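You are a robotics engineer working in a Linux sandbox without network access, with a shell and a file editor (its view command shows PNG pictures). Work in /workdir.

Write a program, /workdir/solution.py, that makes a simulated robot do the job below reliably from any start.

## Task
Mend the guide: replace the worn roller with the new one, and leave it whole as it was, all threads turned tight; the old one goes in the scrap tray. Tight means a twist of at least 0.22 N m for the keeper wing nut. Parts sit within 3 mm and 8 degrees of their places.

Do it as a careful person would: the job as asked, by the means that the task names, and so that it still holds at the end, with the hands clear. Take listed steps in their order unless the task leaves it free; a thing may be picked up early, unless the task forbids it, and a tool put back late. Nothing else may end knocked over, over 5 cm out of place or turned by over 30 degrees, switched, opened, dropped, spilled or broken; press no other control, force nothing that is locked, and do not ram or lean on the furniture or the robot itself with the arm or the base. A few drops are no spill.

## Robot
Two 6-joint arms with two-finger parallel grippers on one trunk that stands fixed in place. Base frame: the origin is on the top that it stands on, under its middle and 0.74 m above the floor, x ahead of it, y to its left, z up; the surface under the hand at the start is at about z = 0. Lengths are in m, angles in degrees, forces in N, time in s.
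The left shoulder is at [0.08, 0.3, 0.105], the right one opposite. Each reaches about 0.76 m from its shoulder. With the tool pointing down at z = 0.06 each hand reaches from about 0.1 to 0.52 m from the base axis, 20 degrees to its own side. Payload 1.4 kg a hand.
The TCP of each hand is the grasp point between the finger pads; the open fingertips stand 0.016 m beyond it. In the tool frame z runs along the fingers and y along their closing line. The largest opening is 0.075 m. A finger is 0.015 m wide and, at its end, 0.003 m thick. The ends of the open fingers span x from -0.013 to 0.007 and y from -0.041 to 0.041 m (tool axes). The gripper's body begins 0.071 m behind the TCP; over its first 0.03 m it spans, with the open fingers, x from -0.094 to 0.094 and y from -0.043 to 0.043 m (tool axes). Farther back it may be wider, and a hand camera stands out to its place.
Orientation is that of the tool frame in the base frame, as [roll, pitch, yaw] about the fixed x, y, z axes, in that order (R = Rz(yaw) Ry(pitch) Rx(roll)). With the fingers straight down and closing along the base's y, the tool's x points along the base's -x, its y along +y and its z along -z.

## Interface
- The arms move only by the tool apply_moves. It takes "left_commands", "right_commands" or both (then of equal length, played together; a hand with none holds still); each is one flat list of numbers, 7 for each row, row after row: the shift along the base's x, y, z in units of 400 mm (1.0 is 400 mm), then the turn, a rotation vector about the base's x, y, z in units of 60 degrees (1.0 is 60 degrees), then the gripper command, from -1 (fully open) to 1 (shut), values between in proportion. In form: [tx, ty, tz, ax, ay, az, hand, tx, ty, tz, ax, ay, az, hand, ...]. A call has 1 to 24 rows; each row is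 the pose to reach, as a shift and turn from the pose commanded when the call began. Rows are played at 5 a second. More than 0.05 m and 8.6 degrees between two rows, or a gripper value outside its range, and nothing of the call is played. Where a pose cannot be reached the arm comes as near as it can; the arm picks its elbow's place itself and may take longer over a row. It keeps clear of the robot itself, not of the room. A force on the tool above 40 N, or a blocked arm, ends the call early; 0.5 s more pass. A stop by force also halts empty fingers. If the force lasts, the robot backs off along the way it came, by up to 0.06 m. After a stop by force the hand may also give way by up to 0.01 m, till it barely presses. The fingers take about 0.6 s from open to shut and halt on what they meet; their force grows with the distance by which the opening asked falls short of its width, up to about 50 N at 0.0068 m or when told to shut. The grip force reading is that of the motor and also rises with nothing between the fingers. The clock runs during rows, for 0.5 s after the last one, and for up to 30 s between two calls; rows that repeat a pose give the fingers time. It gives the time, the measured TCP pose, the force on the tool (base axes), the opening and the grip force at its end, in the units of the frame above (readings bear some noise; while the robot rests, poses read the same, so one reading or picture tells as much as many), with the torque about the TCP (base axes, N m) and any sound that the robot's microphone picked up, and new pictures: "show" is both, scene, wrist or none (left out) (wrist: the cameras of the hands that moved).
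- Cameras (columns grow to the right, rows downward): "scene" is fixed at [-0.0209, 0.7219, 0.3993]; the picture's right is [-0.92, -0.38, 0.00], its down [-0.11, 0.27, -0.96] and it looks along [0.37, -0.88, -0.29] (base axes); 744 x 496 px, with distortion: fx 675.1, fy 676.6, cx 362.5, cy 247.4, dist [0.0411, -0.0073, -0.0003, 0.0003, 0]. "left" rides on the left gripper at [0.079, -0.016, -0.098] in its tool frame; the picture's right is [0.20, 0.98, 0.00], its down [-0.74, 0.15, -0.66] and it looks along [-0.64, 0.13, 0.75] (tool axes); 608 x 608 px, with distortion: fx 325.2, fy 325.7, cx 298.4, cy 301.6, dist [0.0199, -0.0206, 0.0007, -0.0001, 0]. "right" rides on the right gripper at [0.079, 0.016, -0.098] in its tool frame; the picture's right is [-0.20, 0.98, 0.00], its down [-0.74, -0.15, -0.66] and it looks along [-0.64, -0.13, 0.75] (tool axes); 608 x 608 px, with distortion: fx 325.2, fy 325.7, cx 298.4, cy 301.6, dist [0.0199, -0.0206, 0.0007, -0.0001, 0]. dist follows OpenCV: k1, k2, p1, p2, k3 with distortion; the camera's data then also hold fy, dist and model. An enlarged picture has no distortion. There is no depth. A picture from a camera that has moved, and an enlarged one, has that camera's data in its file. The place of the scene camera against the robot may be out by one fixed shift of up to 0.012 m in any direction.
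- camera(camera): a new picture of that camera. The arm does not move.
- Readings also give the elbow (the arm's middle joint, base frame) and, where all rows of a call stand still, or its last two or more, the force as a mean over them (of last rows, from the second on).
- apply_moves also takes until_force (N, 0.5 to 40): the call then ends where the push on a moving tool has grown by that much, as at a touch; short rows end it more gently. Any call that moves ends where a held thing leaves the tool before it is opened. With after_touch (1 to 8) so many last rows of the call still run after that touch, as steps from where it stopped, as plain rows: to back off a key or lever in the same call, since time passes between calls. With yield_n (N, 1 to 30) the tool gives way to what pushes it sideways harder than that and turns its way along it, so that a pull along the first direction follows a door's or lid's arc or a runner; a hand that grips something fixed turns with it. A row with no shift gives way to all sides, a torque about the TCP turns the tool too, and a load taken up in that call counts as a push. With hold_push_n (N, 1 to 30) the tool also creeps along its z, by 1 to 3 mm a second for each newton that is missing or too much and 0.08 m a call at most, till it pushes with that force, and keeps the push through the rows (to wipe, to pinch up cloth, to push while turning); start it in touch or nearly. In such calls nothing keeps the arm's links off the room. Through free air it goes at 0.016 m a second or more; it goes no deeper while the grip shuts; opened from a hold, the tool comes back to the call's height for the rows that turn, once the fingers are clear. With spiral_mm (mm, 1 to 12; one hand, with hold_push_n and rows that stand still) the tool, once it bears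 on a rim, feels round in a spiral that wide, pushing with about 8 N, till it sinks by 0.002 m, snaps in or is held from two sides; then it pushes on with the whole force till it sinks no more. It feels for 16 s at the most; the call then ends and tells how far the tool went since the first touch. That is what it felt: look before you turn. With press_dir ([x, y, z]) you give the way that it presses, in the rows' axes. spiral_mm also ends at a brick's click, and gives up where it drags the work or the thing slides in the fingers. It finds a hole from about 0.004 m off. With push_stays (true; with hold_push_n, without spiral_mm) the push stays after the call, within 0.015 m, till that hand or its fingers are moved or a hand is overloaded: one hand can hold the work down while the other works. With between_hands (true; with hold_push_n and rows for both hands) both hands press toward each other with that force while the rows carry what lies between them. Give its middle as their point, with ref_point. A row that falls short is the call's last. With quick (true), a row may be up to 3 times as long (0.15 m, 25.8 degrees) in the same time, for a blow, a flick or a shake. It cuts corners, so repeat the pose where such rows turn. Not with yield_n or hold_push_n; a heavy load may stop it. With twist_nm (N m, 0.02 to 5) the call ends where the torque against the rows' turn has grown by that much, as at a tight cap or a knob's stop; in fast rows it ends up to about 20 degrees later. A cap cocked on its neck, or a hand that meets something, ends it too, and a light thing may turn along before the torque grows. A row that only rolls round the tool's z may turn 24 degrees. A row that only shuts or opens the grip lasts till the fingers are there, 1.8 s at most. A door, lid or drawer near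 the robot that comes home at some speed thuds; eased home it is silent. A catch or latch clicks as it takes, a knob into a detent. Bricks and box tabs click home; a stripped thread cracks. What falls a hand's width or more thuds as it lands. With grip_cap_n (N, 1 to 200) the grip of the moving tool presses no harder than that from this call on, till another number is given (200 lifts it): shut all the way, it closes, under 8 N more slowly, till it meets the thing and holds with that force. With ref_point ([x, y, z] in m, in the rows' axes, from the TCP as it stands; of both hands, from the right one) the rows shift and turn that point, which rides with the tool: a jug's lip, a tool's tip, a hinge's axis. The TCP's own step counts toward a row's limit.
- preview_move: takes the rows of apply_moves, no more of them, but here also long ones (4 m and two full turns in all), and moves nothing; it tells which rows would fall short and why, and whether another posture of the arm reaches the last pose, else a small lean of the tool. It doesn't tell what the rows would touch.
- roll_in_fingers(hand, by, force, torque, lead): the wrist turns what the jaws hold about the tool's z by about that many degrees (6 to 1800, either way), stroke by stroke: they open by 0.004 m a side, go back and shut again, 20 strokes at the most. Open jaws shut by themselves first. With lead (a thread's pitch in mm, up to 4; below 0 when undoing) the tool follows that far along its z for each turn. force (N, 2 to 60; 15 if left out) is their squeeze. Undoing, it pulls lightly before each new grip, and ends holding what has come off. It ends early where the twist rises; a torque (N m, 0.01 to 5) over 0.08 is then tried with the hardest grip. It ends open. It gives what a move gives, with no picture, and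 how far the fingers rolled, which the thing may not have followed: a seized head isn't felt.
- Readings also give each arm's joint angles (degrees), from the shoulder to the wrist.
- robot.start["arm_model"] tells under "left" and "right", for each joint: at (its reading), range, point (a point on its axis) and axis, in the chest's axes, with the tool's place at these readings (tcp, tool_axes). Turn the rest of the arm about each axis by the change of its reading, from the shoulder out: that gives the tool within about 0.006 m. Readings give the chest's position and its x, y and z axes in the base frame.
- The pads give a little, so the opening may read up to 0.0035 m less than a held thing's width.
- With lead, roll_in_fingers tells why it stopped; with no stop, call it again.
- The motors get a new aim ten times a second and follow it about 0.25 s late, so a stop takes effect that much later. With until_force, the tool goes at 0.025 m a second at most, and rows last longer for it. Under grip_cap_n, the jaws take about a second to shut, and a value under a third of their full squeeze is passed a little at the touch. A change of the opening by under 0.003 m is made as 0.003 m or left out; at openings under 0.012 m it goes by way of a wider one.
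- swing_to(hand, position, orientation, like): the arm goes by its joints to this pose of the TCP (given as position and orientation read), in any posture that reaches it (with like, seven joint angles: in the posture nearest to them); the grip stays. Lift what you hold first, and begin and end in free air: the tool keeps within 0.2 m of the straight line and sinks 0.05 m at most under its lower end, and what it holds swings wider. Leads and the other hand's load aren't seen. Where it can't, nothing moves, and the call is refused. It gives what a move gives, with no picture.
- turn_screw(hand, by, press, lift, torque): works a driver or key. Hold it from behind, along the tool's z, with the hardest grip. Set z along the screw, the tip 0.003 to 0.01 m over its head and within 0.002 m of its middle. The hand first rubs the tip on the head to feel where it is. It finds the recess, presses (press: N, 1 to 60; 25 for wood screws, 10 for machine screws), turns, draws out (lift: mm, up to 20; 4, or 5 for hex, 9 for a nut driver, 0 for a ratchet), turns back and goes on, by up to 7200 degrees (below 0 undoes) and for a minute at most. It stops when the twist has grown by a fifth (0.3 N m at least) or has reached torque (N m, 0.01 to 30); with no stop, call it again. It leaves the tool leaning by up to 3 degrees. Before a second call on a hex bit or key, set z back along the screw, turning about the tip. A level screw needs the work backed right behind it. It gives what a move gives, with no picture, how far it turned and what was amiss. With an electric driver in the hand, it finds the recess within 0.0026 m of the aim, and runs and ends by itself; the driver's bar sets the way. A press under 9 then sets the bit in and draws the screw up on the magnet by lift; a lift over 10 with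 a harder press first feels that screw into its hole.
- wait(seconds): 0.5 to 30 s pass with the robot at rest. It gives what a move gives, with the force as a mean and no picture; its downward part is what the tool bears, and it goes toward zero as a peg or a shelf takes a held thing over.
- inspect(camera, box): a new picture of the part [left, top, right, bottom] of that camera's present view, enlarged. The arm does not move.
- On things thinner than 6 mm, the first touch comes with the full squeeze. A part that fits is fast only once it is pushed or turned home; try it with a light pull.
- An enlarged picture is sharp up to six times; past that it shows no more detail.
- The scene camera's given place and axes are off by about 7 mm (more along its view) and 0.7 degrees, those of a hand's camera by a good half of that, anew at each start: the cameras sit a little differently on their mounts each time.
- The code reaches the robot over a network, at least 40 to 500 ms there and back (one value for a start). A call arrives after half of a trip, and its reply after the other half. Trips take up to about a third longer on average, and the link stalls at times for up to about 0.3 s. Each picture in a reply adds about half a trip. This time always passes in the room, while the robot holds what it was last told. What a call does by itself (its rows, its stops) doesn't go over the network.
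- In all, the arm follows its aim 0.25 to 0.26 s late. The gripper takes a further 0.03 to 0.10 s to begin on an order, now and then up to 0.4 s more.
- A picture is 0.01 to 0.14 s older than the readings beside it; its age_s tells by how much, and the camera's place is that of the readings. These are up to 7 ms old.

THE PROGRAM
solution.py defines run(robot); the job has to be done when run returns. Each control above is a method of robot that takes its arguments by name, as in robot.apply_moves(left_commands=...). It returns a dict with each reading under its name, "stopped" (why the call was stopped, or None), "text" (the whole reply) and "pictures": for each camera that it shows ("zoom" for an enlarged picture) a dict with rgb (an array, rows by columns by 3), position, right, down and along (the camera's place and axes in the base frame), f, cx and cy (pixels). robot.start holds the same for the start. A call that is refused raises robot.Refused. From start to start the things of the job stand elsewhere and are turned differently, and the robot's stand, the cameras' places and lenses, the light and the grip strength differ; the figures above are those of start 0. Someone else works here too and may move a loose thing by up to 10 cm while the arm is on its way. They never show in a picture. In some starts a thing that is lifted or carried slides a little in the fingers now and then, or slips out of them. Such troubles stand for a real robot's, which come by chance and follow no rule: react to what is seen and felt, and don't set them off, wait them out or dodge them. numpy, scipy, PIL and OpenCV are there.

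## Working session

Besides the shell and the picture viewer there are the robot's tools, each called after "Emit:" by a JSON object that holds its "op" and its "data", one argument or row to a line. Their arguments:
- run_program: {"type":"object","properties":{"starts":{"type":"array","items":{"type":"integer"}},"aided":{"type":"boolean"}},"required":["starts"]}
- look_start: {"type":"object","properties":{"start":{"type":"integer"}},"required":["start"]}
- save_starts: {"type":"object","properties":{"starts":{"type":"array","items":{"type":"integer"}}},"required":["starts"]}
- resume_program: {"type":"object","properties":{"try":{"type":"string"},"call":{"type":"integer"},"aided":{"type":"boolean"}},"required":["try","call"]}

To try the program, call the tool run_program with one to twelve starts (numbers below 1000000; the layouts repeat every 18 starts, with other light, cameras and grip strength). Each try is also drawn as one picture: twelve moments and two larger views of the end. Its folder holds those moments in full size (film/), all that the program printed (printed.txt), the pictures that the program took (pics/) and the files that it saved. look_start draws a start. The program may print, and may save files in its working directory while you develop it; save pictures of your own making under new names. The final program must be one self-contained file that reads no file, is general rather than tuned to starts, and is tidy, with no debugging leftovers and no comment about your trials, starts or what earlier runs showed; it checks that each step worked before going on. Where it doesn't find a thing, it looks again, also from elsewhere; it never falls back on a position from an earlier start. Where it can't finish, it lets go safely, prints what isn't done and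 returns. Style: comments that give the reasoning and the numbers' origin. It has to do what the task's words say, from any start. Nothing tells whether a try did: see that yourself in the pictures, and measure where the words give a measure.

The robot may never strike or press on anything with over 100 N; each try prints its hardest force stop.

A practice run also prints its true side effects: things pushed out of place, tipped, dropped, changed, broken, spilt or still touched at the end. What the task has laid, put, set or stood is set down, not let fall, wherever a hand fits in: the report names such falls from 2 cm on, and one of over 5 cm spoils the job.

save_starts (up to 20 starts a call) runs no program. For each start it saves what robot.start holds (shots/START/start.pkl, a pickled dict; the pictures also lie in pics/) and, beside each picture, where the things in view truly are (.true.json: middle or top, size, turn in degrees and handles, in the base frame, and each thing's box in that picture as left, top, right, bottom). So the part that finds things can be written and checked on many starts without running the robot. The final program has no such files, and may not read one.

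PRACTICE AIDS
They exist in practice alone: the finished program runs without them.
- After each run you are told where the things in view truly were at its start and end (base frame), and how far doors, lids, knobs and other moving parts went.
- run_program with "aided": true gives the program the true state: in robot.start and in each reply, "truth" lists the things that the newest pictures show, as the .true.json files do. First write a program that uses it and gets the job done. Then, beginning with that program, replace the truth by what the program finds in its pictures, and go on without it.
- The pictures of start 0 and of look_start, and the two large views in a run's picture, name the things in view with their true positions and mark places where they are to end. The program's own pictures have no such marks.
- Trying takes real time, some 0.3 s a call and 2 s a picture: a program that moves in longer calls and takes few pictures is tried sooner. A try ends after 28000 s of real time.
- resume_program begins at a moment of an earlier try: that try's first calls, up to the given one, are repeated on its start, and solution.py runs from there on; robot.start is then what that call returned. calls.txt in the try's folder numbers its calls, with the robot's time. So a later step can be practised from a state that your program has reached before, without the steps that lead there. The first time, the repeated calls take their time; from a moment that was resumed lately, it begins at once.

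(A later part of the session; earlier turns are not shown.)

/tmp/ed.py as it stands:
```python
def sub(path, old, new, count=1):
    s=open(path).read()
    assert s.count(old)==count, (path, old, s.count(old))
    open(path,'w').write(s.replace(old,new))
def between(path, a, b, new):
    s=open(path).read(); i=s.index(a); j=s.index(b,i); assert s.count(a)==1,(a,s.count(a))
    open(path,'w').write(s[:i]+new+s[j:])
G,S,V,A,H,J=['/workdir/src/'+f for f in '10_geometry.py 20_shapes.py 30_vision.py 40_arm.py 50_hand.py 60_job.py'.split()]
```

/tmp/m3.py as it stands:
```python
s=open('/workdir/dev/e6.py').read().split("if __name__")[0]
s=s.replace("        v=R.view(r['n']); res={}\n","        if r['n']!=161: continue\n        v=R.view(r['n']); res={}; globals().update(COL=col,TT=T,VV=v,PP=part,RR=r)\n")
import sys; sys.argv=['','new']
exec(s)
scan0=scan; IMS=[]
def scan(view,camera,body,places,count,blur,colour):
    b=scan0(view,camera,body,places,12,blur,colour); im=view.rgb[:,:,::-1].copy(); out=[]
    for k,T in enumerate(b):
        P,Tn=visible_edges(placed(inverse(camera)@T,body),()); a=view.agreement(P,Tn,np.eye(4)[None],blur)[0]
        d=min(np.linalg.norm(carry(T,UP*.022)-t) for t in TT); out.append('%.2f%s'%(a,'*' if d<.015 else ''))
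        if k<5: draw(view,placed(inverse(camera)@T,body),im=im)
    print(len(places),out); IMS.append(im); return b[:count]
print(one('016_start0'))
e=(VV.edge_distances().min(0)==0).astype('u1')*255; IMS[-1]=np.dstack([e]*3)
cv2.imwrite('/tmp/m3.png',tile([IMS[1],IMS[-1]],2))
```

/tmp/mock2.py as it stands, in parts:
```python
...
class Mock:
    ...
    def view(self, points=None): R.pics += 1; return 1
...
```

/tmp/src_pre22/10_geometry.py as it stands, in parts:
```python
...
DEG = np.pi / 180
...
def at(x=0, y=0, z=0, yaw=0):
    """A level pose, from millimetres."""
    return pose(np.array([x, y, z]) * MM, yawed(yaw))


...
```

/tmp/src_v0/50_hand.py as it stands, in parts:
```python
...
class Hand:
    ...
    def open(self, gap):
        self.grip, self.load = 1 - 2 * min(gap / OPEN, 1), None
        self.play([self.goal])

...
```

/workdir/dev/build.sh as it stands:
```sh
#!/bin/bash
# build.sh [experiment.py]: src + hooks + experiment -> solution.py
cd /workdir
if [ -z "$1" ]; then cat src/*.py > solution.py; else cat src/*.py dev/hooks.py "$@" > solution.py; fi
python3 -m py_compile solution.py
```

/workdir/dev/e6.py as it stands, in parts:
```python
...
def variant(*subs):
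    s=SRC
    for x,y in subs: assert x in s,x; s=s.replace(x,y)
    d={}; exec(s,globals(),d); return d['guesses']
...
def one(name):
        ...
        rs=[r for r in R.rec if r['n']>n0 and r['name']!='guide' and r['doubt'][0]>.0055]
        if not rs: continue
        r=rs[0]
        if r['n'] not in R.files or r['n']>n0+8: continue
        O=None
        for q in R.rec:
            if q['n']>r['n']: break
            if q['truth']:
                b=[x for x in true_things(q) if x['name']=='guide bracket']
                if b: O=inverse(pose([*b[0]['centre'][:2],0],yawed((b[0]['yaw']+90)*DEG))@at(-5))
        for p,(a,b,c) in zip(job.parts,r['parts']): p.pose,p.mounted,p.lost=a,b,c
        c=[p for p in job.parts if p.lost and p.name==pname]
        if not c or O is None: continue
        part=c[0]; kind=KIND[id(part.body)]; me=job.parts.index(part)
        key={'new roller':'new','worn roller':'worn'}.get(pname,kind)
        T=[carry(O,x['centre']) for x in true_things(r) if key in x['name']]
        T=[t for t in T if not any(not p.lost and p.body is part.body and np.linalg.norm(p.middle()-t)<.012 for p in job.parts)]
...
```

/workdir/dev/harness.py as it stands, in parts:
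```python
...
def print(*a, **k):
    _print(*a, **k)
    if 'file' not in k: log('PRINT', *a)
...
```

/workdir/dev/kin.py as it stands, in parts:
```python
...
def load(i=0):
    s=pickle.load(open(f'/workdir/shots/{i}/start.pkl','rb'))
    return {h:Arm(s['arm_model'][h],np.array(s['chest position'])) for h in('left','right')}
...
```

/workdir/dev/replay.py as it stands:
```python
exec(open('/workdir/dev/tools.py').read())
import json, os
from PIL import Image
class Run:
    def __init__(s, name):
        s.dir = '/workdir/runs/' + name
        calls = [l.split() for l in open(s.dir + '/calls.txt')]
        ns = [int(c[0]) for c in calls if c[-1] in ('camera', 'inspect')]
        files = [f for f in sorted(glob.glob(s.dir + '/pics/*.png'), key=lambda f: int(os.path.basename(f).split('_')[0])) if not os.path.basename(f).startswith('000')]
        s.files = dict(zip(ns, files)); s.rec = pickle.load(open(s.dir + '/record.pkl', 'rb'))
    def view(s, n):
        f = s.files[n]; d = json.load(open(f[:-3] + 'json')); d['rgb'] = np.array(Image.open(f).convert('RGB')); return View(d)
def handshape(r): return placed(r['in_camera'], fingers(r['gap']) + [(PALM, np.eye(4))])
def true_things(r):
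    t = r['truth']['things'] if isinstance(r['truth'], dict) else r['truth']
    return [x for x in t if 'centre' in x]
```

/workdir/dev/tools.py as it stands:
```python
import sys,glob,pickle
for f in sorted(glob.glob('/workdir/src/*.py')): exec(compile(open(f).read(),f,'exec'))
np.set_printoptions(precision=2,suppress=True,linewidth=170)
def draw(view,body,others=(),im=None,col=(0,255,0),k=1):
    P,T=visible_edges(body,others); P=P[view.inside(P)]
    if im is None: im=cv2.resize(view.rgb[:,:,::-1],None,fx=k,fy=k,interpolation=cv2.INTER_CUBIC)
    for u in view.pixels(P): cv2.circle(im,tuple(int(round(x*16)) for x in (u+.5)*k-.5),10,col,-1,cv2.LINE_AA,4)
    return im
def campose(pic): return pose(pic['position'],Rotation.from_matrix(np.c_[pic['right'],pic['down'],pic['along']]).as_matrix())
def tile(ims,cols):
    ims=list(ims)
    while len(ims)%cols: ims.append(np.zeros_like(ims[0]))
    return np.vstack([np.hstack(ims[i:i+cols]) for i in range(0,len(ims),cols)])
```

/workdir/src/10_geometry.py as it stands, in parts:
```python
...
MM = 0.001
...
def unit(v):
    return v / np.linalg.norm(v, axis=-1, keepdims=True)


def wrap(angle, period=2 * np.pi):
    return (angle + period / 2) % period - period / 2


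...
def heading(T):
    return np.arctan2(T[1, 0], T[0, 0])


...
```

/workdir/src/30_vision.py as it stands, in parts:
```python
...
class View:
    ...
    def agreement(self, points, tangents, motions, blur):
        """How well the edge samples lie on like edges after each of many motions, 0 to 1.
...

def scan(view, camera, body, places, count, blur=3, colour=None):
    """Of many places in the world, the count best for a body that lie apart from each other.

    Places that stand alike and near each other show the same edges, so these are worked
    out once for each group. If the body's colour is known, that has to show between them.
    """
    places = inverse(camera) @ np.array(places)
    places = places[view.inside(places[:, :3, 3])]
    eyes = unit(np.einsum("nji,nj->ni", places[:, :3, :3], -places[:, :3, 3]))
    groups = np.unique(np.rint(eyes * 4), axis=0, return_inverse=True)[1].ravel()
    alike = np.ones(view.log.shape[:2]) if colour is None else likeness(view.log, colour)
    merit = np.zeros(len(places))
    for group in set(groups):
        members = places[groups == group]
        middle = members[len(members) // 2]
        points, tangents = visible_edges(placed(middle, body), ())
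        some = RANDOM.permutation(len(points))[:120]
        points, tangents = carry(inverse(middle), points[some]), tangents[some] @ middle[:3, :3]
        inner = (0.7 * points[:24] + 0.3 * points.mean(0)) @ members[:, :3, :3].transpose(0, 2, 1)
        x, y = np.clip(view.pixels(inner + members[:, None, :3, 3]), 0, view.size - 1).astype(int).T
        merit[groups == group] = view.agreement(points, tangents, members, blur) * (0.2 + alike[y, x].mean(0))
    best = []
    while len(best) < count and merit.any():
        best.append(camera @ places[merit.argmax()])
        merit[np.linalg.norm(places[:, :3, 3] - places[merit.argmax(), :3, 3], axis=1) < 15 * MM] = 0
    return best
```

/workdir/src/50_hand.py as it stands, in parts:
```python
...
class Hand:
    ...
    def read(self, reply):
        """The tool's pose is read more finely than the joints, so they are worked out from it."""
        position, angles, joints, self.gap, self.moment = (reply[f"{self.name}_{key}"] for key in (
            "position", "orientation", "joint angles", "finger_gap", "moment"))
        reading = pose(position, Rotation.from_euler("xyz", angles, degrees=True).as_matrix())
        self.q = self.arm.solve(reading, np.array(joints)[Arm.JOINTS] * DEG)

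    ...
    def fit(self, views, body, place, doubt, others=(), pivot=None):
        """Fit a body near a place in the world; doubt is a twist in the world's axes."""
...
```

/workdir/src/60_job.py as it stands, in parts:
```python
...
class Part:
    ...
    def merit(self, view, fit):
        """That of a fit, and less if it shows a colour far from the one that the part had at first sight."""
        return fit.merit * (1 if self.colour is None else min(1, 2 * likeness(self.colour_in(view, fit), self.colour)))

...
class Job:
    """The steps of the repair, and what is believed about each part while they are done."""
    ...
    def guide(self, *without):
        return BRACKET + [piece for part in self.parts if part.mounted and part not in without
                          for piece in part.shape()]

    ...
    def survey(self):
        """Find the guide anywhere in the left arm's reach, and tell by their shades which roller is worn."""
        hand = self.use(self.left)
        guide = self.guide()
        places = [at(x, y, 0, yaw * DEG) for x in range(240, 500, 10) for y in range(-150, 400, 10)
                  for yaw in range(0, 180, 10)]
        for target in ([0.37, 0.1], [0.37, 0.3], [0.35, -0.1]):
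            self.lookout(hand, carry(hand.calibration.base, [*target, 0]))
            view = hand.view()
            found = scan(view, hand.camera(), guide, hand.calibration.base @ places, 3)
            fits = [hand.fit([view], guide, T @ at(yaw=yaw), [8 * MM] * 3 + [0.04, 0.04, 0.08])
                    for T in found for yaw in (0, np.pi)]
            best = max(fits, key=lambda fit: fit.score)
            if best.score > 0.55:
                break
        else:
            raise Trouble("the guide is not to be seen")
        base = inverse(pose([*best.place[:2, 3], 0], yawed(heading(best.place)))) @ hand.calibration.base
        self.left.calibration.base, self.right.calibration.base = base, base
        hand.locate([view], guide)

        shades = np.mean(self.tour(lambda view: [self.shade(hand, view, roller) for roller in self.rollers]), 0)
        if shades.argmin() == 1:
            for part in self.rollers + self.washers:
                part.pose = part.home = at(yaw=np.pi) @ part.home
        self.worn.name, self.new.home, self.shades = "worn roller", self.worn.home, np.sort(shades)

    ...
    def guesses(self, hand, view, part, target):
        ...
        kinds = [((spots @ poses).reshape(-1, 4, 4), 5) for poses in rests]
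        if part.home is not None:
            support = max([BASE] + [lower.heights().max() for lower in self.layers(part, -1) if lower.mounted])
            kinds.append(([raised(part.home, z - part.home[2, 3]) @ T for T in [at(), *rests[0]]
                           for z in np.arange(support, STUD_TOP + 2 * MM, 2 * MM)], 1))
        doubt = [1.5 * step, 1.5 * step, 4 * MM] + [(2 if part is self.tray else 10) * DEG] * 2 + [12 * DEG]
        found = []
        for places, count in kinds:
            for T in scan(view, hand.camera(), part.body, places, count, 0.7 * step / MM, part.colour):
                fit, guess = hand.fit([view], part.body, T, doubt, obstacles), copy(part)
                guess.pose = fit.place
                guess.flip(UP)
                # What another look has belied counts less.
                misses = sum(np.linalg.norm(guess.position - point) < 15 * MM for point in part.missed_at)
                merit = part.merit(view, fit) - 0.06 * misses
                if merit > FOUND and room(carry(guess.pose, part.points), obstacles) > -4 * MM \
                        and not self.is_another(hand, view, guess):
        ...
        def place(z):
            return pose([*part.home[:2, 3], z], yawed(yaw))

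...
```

View /tmp/m3.png

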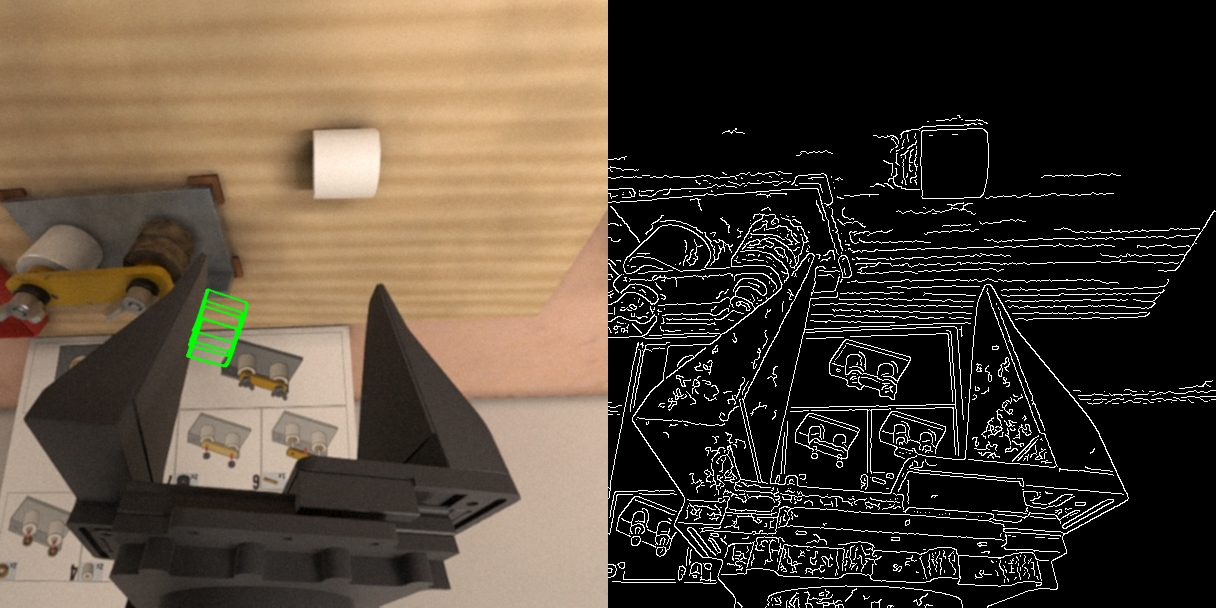

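```bash
cd /workdir && pkill -f dev/e6.py; cat > /tmp/t5.py <<'EOF'
exec(open('/tmp/ed.py').read())
sub(V, '''def scan(view, camera, body, places, count, blur=3, colour=None):
    """Of many places in the world, the count best for a body that lie apart from each other.

    Places that stand alike and near each other show the same edges, so these are worked
    out once for each group. If the body's colour is known, that has to show between them.
    """''', '''def scan(view, camera, body, places, count, slack, colour=None):
    """Of many places in the world, the count best for a body that lie apart in the picture.

    Places that stand alike and near each other show the same edges, so these are worked out once
    for each group. They may be out by slack. If the body's colour is known, that has to show between them.
    """''')
sub(V, '''        merit[groups == group] = view.agreement(points, tangents, members, blur) * (0.2 + alike[y, x].mean(0))
''', '''        blur = slack * view.focal[0] / members[:, 2, 3:]
        merit[groups == group] = view.agreement(points, tangents, members, blur) * (0.2 + alike[y, x].mean(0))
''')
sub(V, '''        best.append(camera @ places[merit.argmax()])
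        merit[np.linalg.norm(places[:, :3, 3] - places[merit.argmax(), :3, 3], axis=1) < 15 * MM] = 0
''', '''        best.append(camera @ places[merit.argmax()])
        sight = unit(places[merit.argmax(), :3, 3])
        merit[np.linalg.norm(np.cross(places[:, :3, 3], sight), axis=1) < 15 * MM] = 0
''')
sub(J, "count, 0.7 * step / MM, part.colour)", "count, step / 2, part.colour)")
sub(J, "hand.calibration.base @ places, 3)", "hand.calibration.base @ places, 3, 2.5 * MM)")
s=open('/workdir/dev/e6.py').read()
i=s.index("VARS="); j=s.index("\n",i)
open('/workdir/dev/e6.py','w').write(s[:i]+"VARS={'new':variant()}"+s[j:])
EOF
python3 /tmp/t5.py && sed -i 's/a=view.agreement(P,Tn,np.eye(4)\[None\],blur)\[0\]/a=view.agreement(P,Tn,np.eye(4)[None],blur*325\/P[:,2].mean())[0]/' /tmp/m3.py && python3 /tmp/m3.py && (python3 dev/e6.py new > /tmp/e6.out 2>&1 &) ; sleep 500; cat /tmp/e6.out
```

```text
11254 ['0.48', '0.40', '0.40', '0.38', '0.34', '0.30', '0.33', '0.34', '0.34', '0.30', '0.34', '0.31']
202572 ['0.49', '0.50*', '0.49', '0.41', '0.53*', '0.55*', '0.41', '0.51*', '0.38', '0.42', '0.41', '0.37']
202572 ['0.52', '0.42', '0.48', '0.40', '0.42', '0.39', '0.39', '0.38', '0.48*', '0.41', '0.38', '0.42']
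86 ['0.62', '0.37', '0.49', '0.33']
[('new', '016_start0', 161, 1, {'new': (0, 2, 0, 8.1)})]
```

```bash
cd /workdir && for i in $(seq 57); do [ -s /tmp/e6.out ] && break; sleep 10; done; cat /tmp/e6.out
```

```text
collar new views 16 present 14 ranks [(0, 14)] false 2.94 time 5.1
new new views 102 present 87 ranks [(-1, 13), (0, 74)] false 1.13 time 7.8
nut new views 52 present 52 ranks [(-1, 1), (0, 48), (1, 3)] false 0.71 time 11.5
plate new views 8 present 8 ranks [(0, 8)] false 1.88 time 5.1
tray new views 36 present 36 ranks [(0, 36)] false 0.22 time 1.5
washer new views 6 present 5 ranks [(0, 5)] false 2.50 time 6.3
worn new views 2 present 2 ranks [(0, 2)] false 1.00 time 9.2
```

```bash
cd /workdir && python3 - <<'EOF'
import pickle
print([r for r in pickle.load(open('/tmp/e6.pkl','rb')) if r[0]=='nut' and r[4]['new'][0]<0])
EOF
cat > dev/e7.py <<'EOF'
# offline: survey's scan on the first view of earlier runs
exec(open('/workdir/dev/replay.py').read())
import multiprocessing as mp
cv2.setNumThreads(1)
class Rob: start=pickle.load(open('/workdir/shots/0/start.pkl','rb'))
def one(name):
    R=Run(name); job=Job(Rob); rs=[r for r in R.rec if r['n']==R.rec[0]['n']][:6]; r=max(rs,key=lambda r:r['score'])
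    places=[at(x,y,0,yaw*DEG) for x in range(240,500,10) for y in range(-150,400,10) for yaw in range(0,180,10)]
    b=scan(R.view(r['n']),r['camera'],job.guide(),places,3,2.5*MM)
    return name,round(r['score'],2),[(round(np.linalg.norm((T-r['place'])[:2,3])/MM),round(wrap(heading(T)-heading(r['place']),np.pi)/DEG)) for T in b]
names=[os.path.basename(d) for d in sorted(glob.glob('/workdir/runs/01[58]_start*')+glob.glob('/workdir/runs/021_start*'))]
with mp.Pool(2) as p:
    res=p.map(one,names,1)
print(len(res),'first is right:',sum(r[2][0][0]<15 and abs(r[2][0][1])<8 for r in res),'min score',min(r[1] for r in res),'worst',max(r[2][0] for r in res)); print([r for r in res if r[2][0][0]>=15 or abs(r[2][0][1])>=8])
EOF
python3 dev/e7.py
```

```text
[('nut', '016_start14', 195, 1, {'new': (-1, 2, 2, 11.7)})]
36 first is right: 26 min score 0.45 worst (90, -9)
[('015_start1', np.float64(0.68), [(2, -8), (137, -38), (171, 12)]), ('015_start12', np.float64(0.64), [(22, 9), (91, -1), (0, -1)]), ('015_start17', np.float64(0.75), [(83, -18), (9, 2), (15, -8)]), ('018_start19', np.float64(0.74), [(90, -9), (6, 1), (114, 1)]), ('018_start30', np.float64(0.72), [(23, -1), (89, -21), (1, 9)]), ('018_start35', np.float64(0.73), [(2, -8), (83, -18), (18, -18)]), ('021_start23', np.float64(0.7), [(15, 17), (12, -3), (37, 47)]), ('021_start33', np.float64(0.77), [(17, 7), (56, 7), (33, -43)]), ('021_start34', np.float64(0.77), [(8, -8), (83, 2), (49, 62)]), ('021_start35', np.float64(0.73), [(83, -18), (2, 2), (81, 22)])]
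```

```bash
cd /workdir && cat > dev/e7.py <<'EOF'
# offline: survey's scan + fits on the first view of earlier runs
exec(open('/workdir/dev/replay.py').read())
import multiprocessing as mp
cv2.setNumThreads(1)
class Rob: start=pickle.load(open('/workdir/shots/0/start.pkl','rb'))
class Stub(Hand):
    def __init__(s,r): s.cam=r['camera']@np.eye(4); s.in_camera=r['in_camera']; s.gap=r['gap']; s.load=None
    def camera(s): return s.cam
def one(name):
    R=Run(name); job=Job(Rob); rs=[r for r in R.rec if r['n']==R.rec[0]['n']][:6]; r=max(rs,key=lambda r:r['score'])
    places=[at(x,y,0,yaw*DEG) for x in range(240,500,10) for y in range(-150,400,10) for yaw in range(0,180,10)]
    v=R.view(r['n']); out=[name,round(r['score'],2)]
    for slack in map(float,sys.argv[1:]):
        b=scan(v,r['camera'],job.guide(),places,3,slack*MM)
        f=[Stub(r).fit([v],job.guide(),T@at(yaw=yaw),[8*MM]*3+[.04,.04,.08]) for T in b for yaw in (0,np.pi)]
        best=max(f,key=lambda f:f.score); t=[x for x in true_things(r) if x['name']=='guide bracket'][0]['centre']
        out.append((round(float(best.score),2),round(np.linalg.norm(best.place[:2,3]-[t[0]-.005,t[1]])/MM),round(heading(best.place)/DEG),f.index(best)//2))
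    return out
names=[os.path.basename(d) for d in sorted(glob.glob('/workdir/runs/01[58]_start*')+glob.glob('/workdir/runs/021_start*'))]
with mp.Pool(2) as p: res=p.map(one,names,1)
for r in res: print(*r)
EOF
time python3 dev/e7.py 2.5 4
```

```text
015_start0 0.66 (0.66, 6, 4, 1) (0.66, 6, 4, 2)
015_start1 0.68 (0.68, 15, -2, 0) (0.68, 12, -1, 0)
015_start11 0.64 (0.64, 16, 0, 0) (0.64, 16, 0, 1)
015_start12 0.64 (0.64, 18, 1, 0) (0.64, 18, 1, 0)
015_start13 0.78 (0.78, 3, -2, 0) (0.78, 3, -2, 0)
015_start14 0.71 (0.71, 18, 0, 2) (0.71, 18, 0, 0)
015_start17 0.75 (0.75, 10, -2, 0) (0.75, 10, -2, 1)
015_start2 0.72 (0.72, 11, 0, 0) (0.72, 11, 0, 0)
015_start3 0.74 (0.74, 2, 3, 0) (0.74, 2, 3, 1)
015_start4 0.74 (0.73, 13, -2, 0) (0.74, 13, -2, 0)
015_start8 0.7 (0.71, 9, -2, 0) (0.7, 8, -2, 0)
015_start9 0.78 (0.78, 10, -1, 0) (0.78, 10, -1, 0)
018_start18 0.77 (0.78, 5, 4, 2) (0.77, 5, 3, 1)
018_start19 0.74 (0.74, 15, -1, 0) (0.49, 19, -20, 2)
018_start20 0.7 (0.7, 11, 0, 0) (0.7, 11, 0, 2)
018_start21 0.78 (0.78, 1, 3, 0) (0.78, 1, 3, 0)
018_start26 0.79 (0.79, 8, -2, 0) (0.79, 8, -2, 0)
018_start27 0.76 (0.76, 9, 0, 2) (0.75, 9, 0, 0)
018_start28 0.78 (0.78, 4, 0, 0) (0.78, 4, 0, 1)
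018_start29 0.69 (0.69, 14, -1, 0) (0.69, 14, -1, 0)
018_start30 0.72 (0.72, 18, 1, 0) (0.72, 18, 1, 1)
018_start31 0.82 (0.82, 4, -2, 0) (0.82, 4, -2, 0)
018_start32 0.78 (0.78, 16, 0, 0) (0.78, 17, 0, 1)
018_start35 0.73 (0.73, 10, -2, 1) (0.73, 10, -2, 2)
021_start1 0.45 (0.69, 15, -2, 0) (0.42, 72, -28, 0)
021_start17 0.75 (0.75, 9, -2, 0) (0.75, 9, -2, 0)
021_start18 0.77 (0.77, 5, 3, 2) (0.77, 5, 3, 1)
021_start22 0.71 (0.7, 14, -2, 0) (0.71, 14, -2, 2)
021_start23 0.7 (0.69, 5, 2, 0) (0.69, 5, 3, 0)
021_start24 0.73 (0.73, 12, -1, 1) (0.73, 12, -1, 0)
021_start25 0.71 (0.71, 3, 2, 0) (0.71, 2, 2, 0)
021_start3 0.75 (0.75, 2, 3, 0) (0.75, 2, 3, 0)
021_start31 0.82 (0.82, 3, -2, 2) (0.82, 3, -2, 2)
021_start33 0.77 (0.77, 15, 3, 0) (0.77, 15, 3, 0)
021_start34 0.77 (0.76, 22, -2, 1) (0.76, 22, -2, 0)
021_start35 0.73 (0.73, 10, -2, 0) (0.73, 10, -2, 0)
real	2m34.456s
user	4m48.479s
sys	0m1.032s
```

```bash
cd /workdir && python3 - <<'EOF'
exec(open('/tmp/ed.py').read())
sub(J, "hand.calibration.base @ places, 3, 2.5 * MM)", "hand.calibration.base @ places, 5, 2.5 * MM)")
EOF
python3 dev/mock.py 13 | cut -c1-200; awk 'length>120{print FILENAME": "FNR": "length}' src/*.py; rm -rf /tmp/src_022; cp -r src /tmp/src_022; dev/build.sh dev/harness.py
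```

```text
13 clock 1074 contact 473 calls 342 pics 192 slants [0, 0] find:24s/1000 take:138s/8 take:141s/6 take:28s/-1 take:28s/-2 take:32s/17 take:31s/20 put:103s/16 put:45s/22 put:34s/20 put:34s/15 put:31s/-4
```

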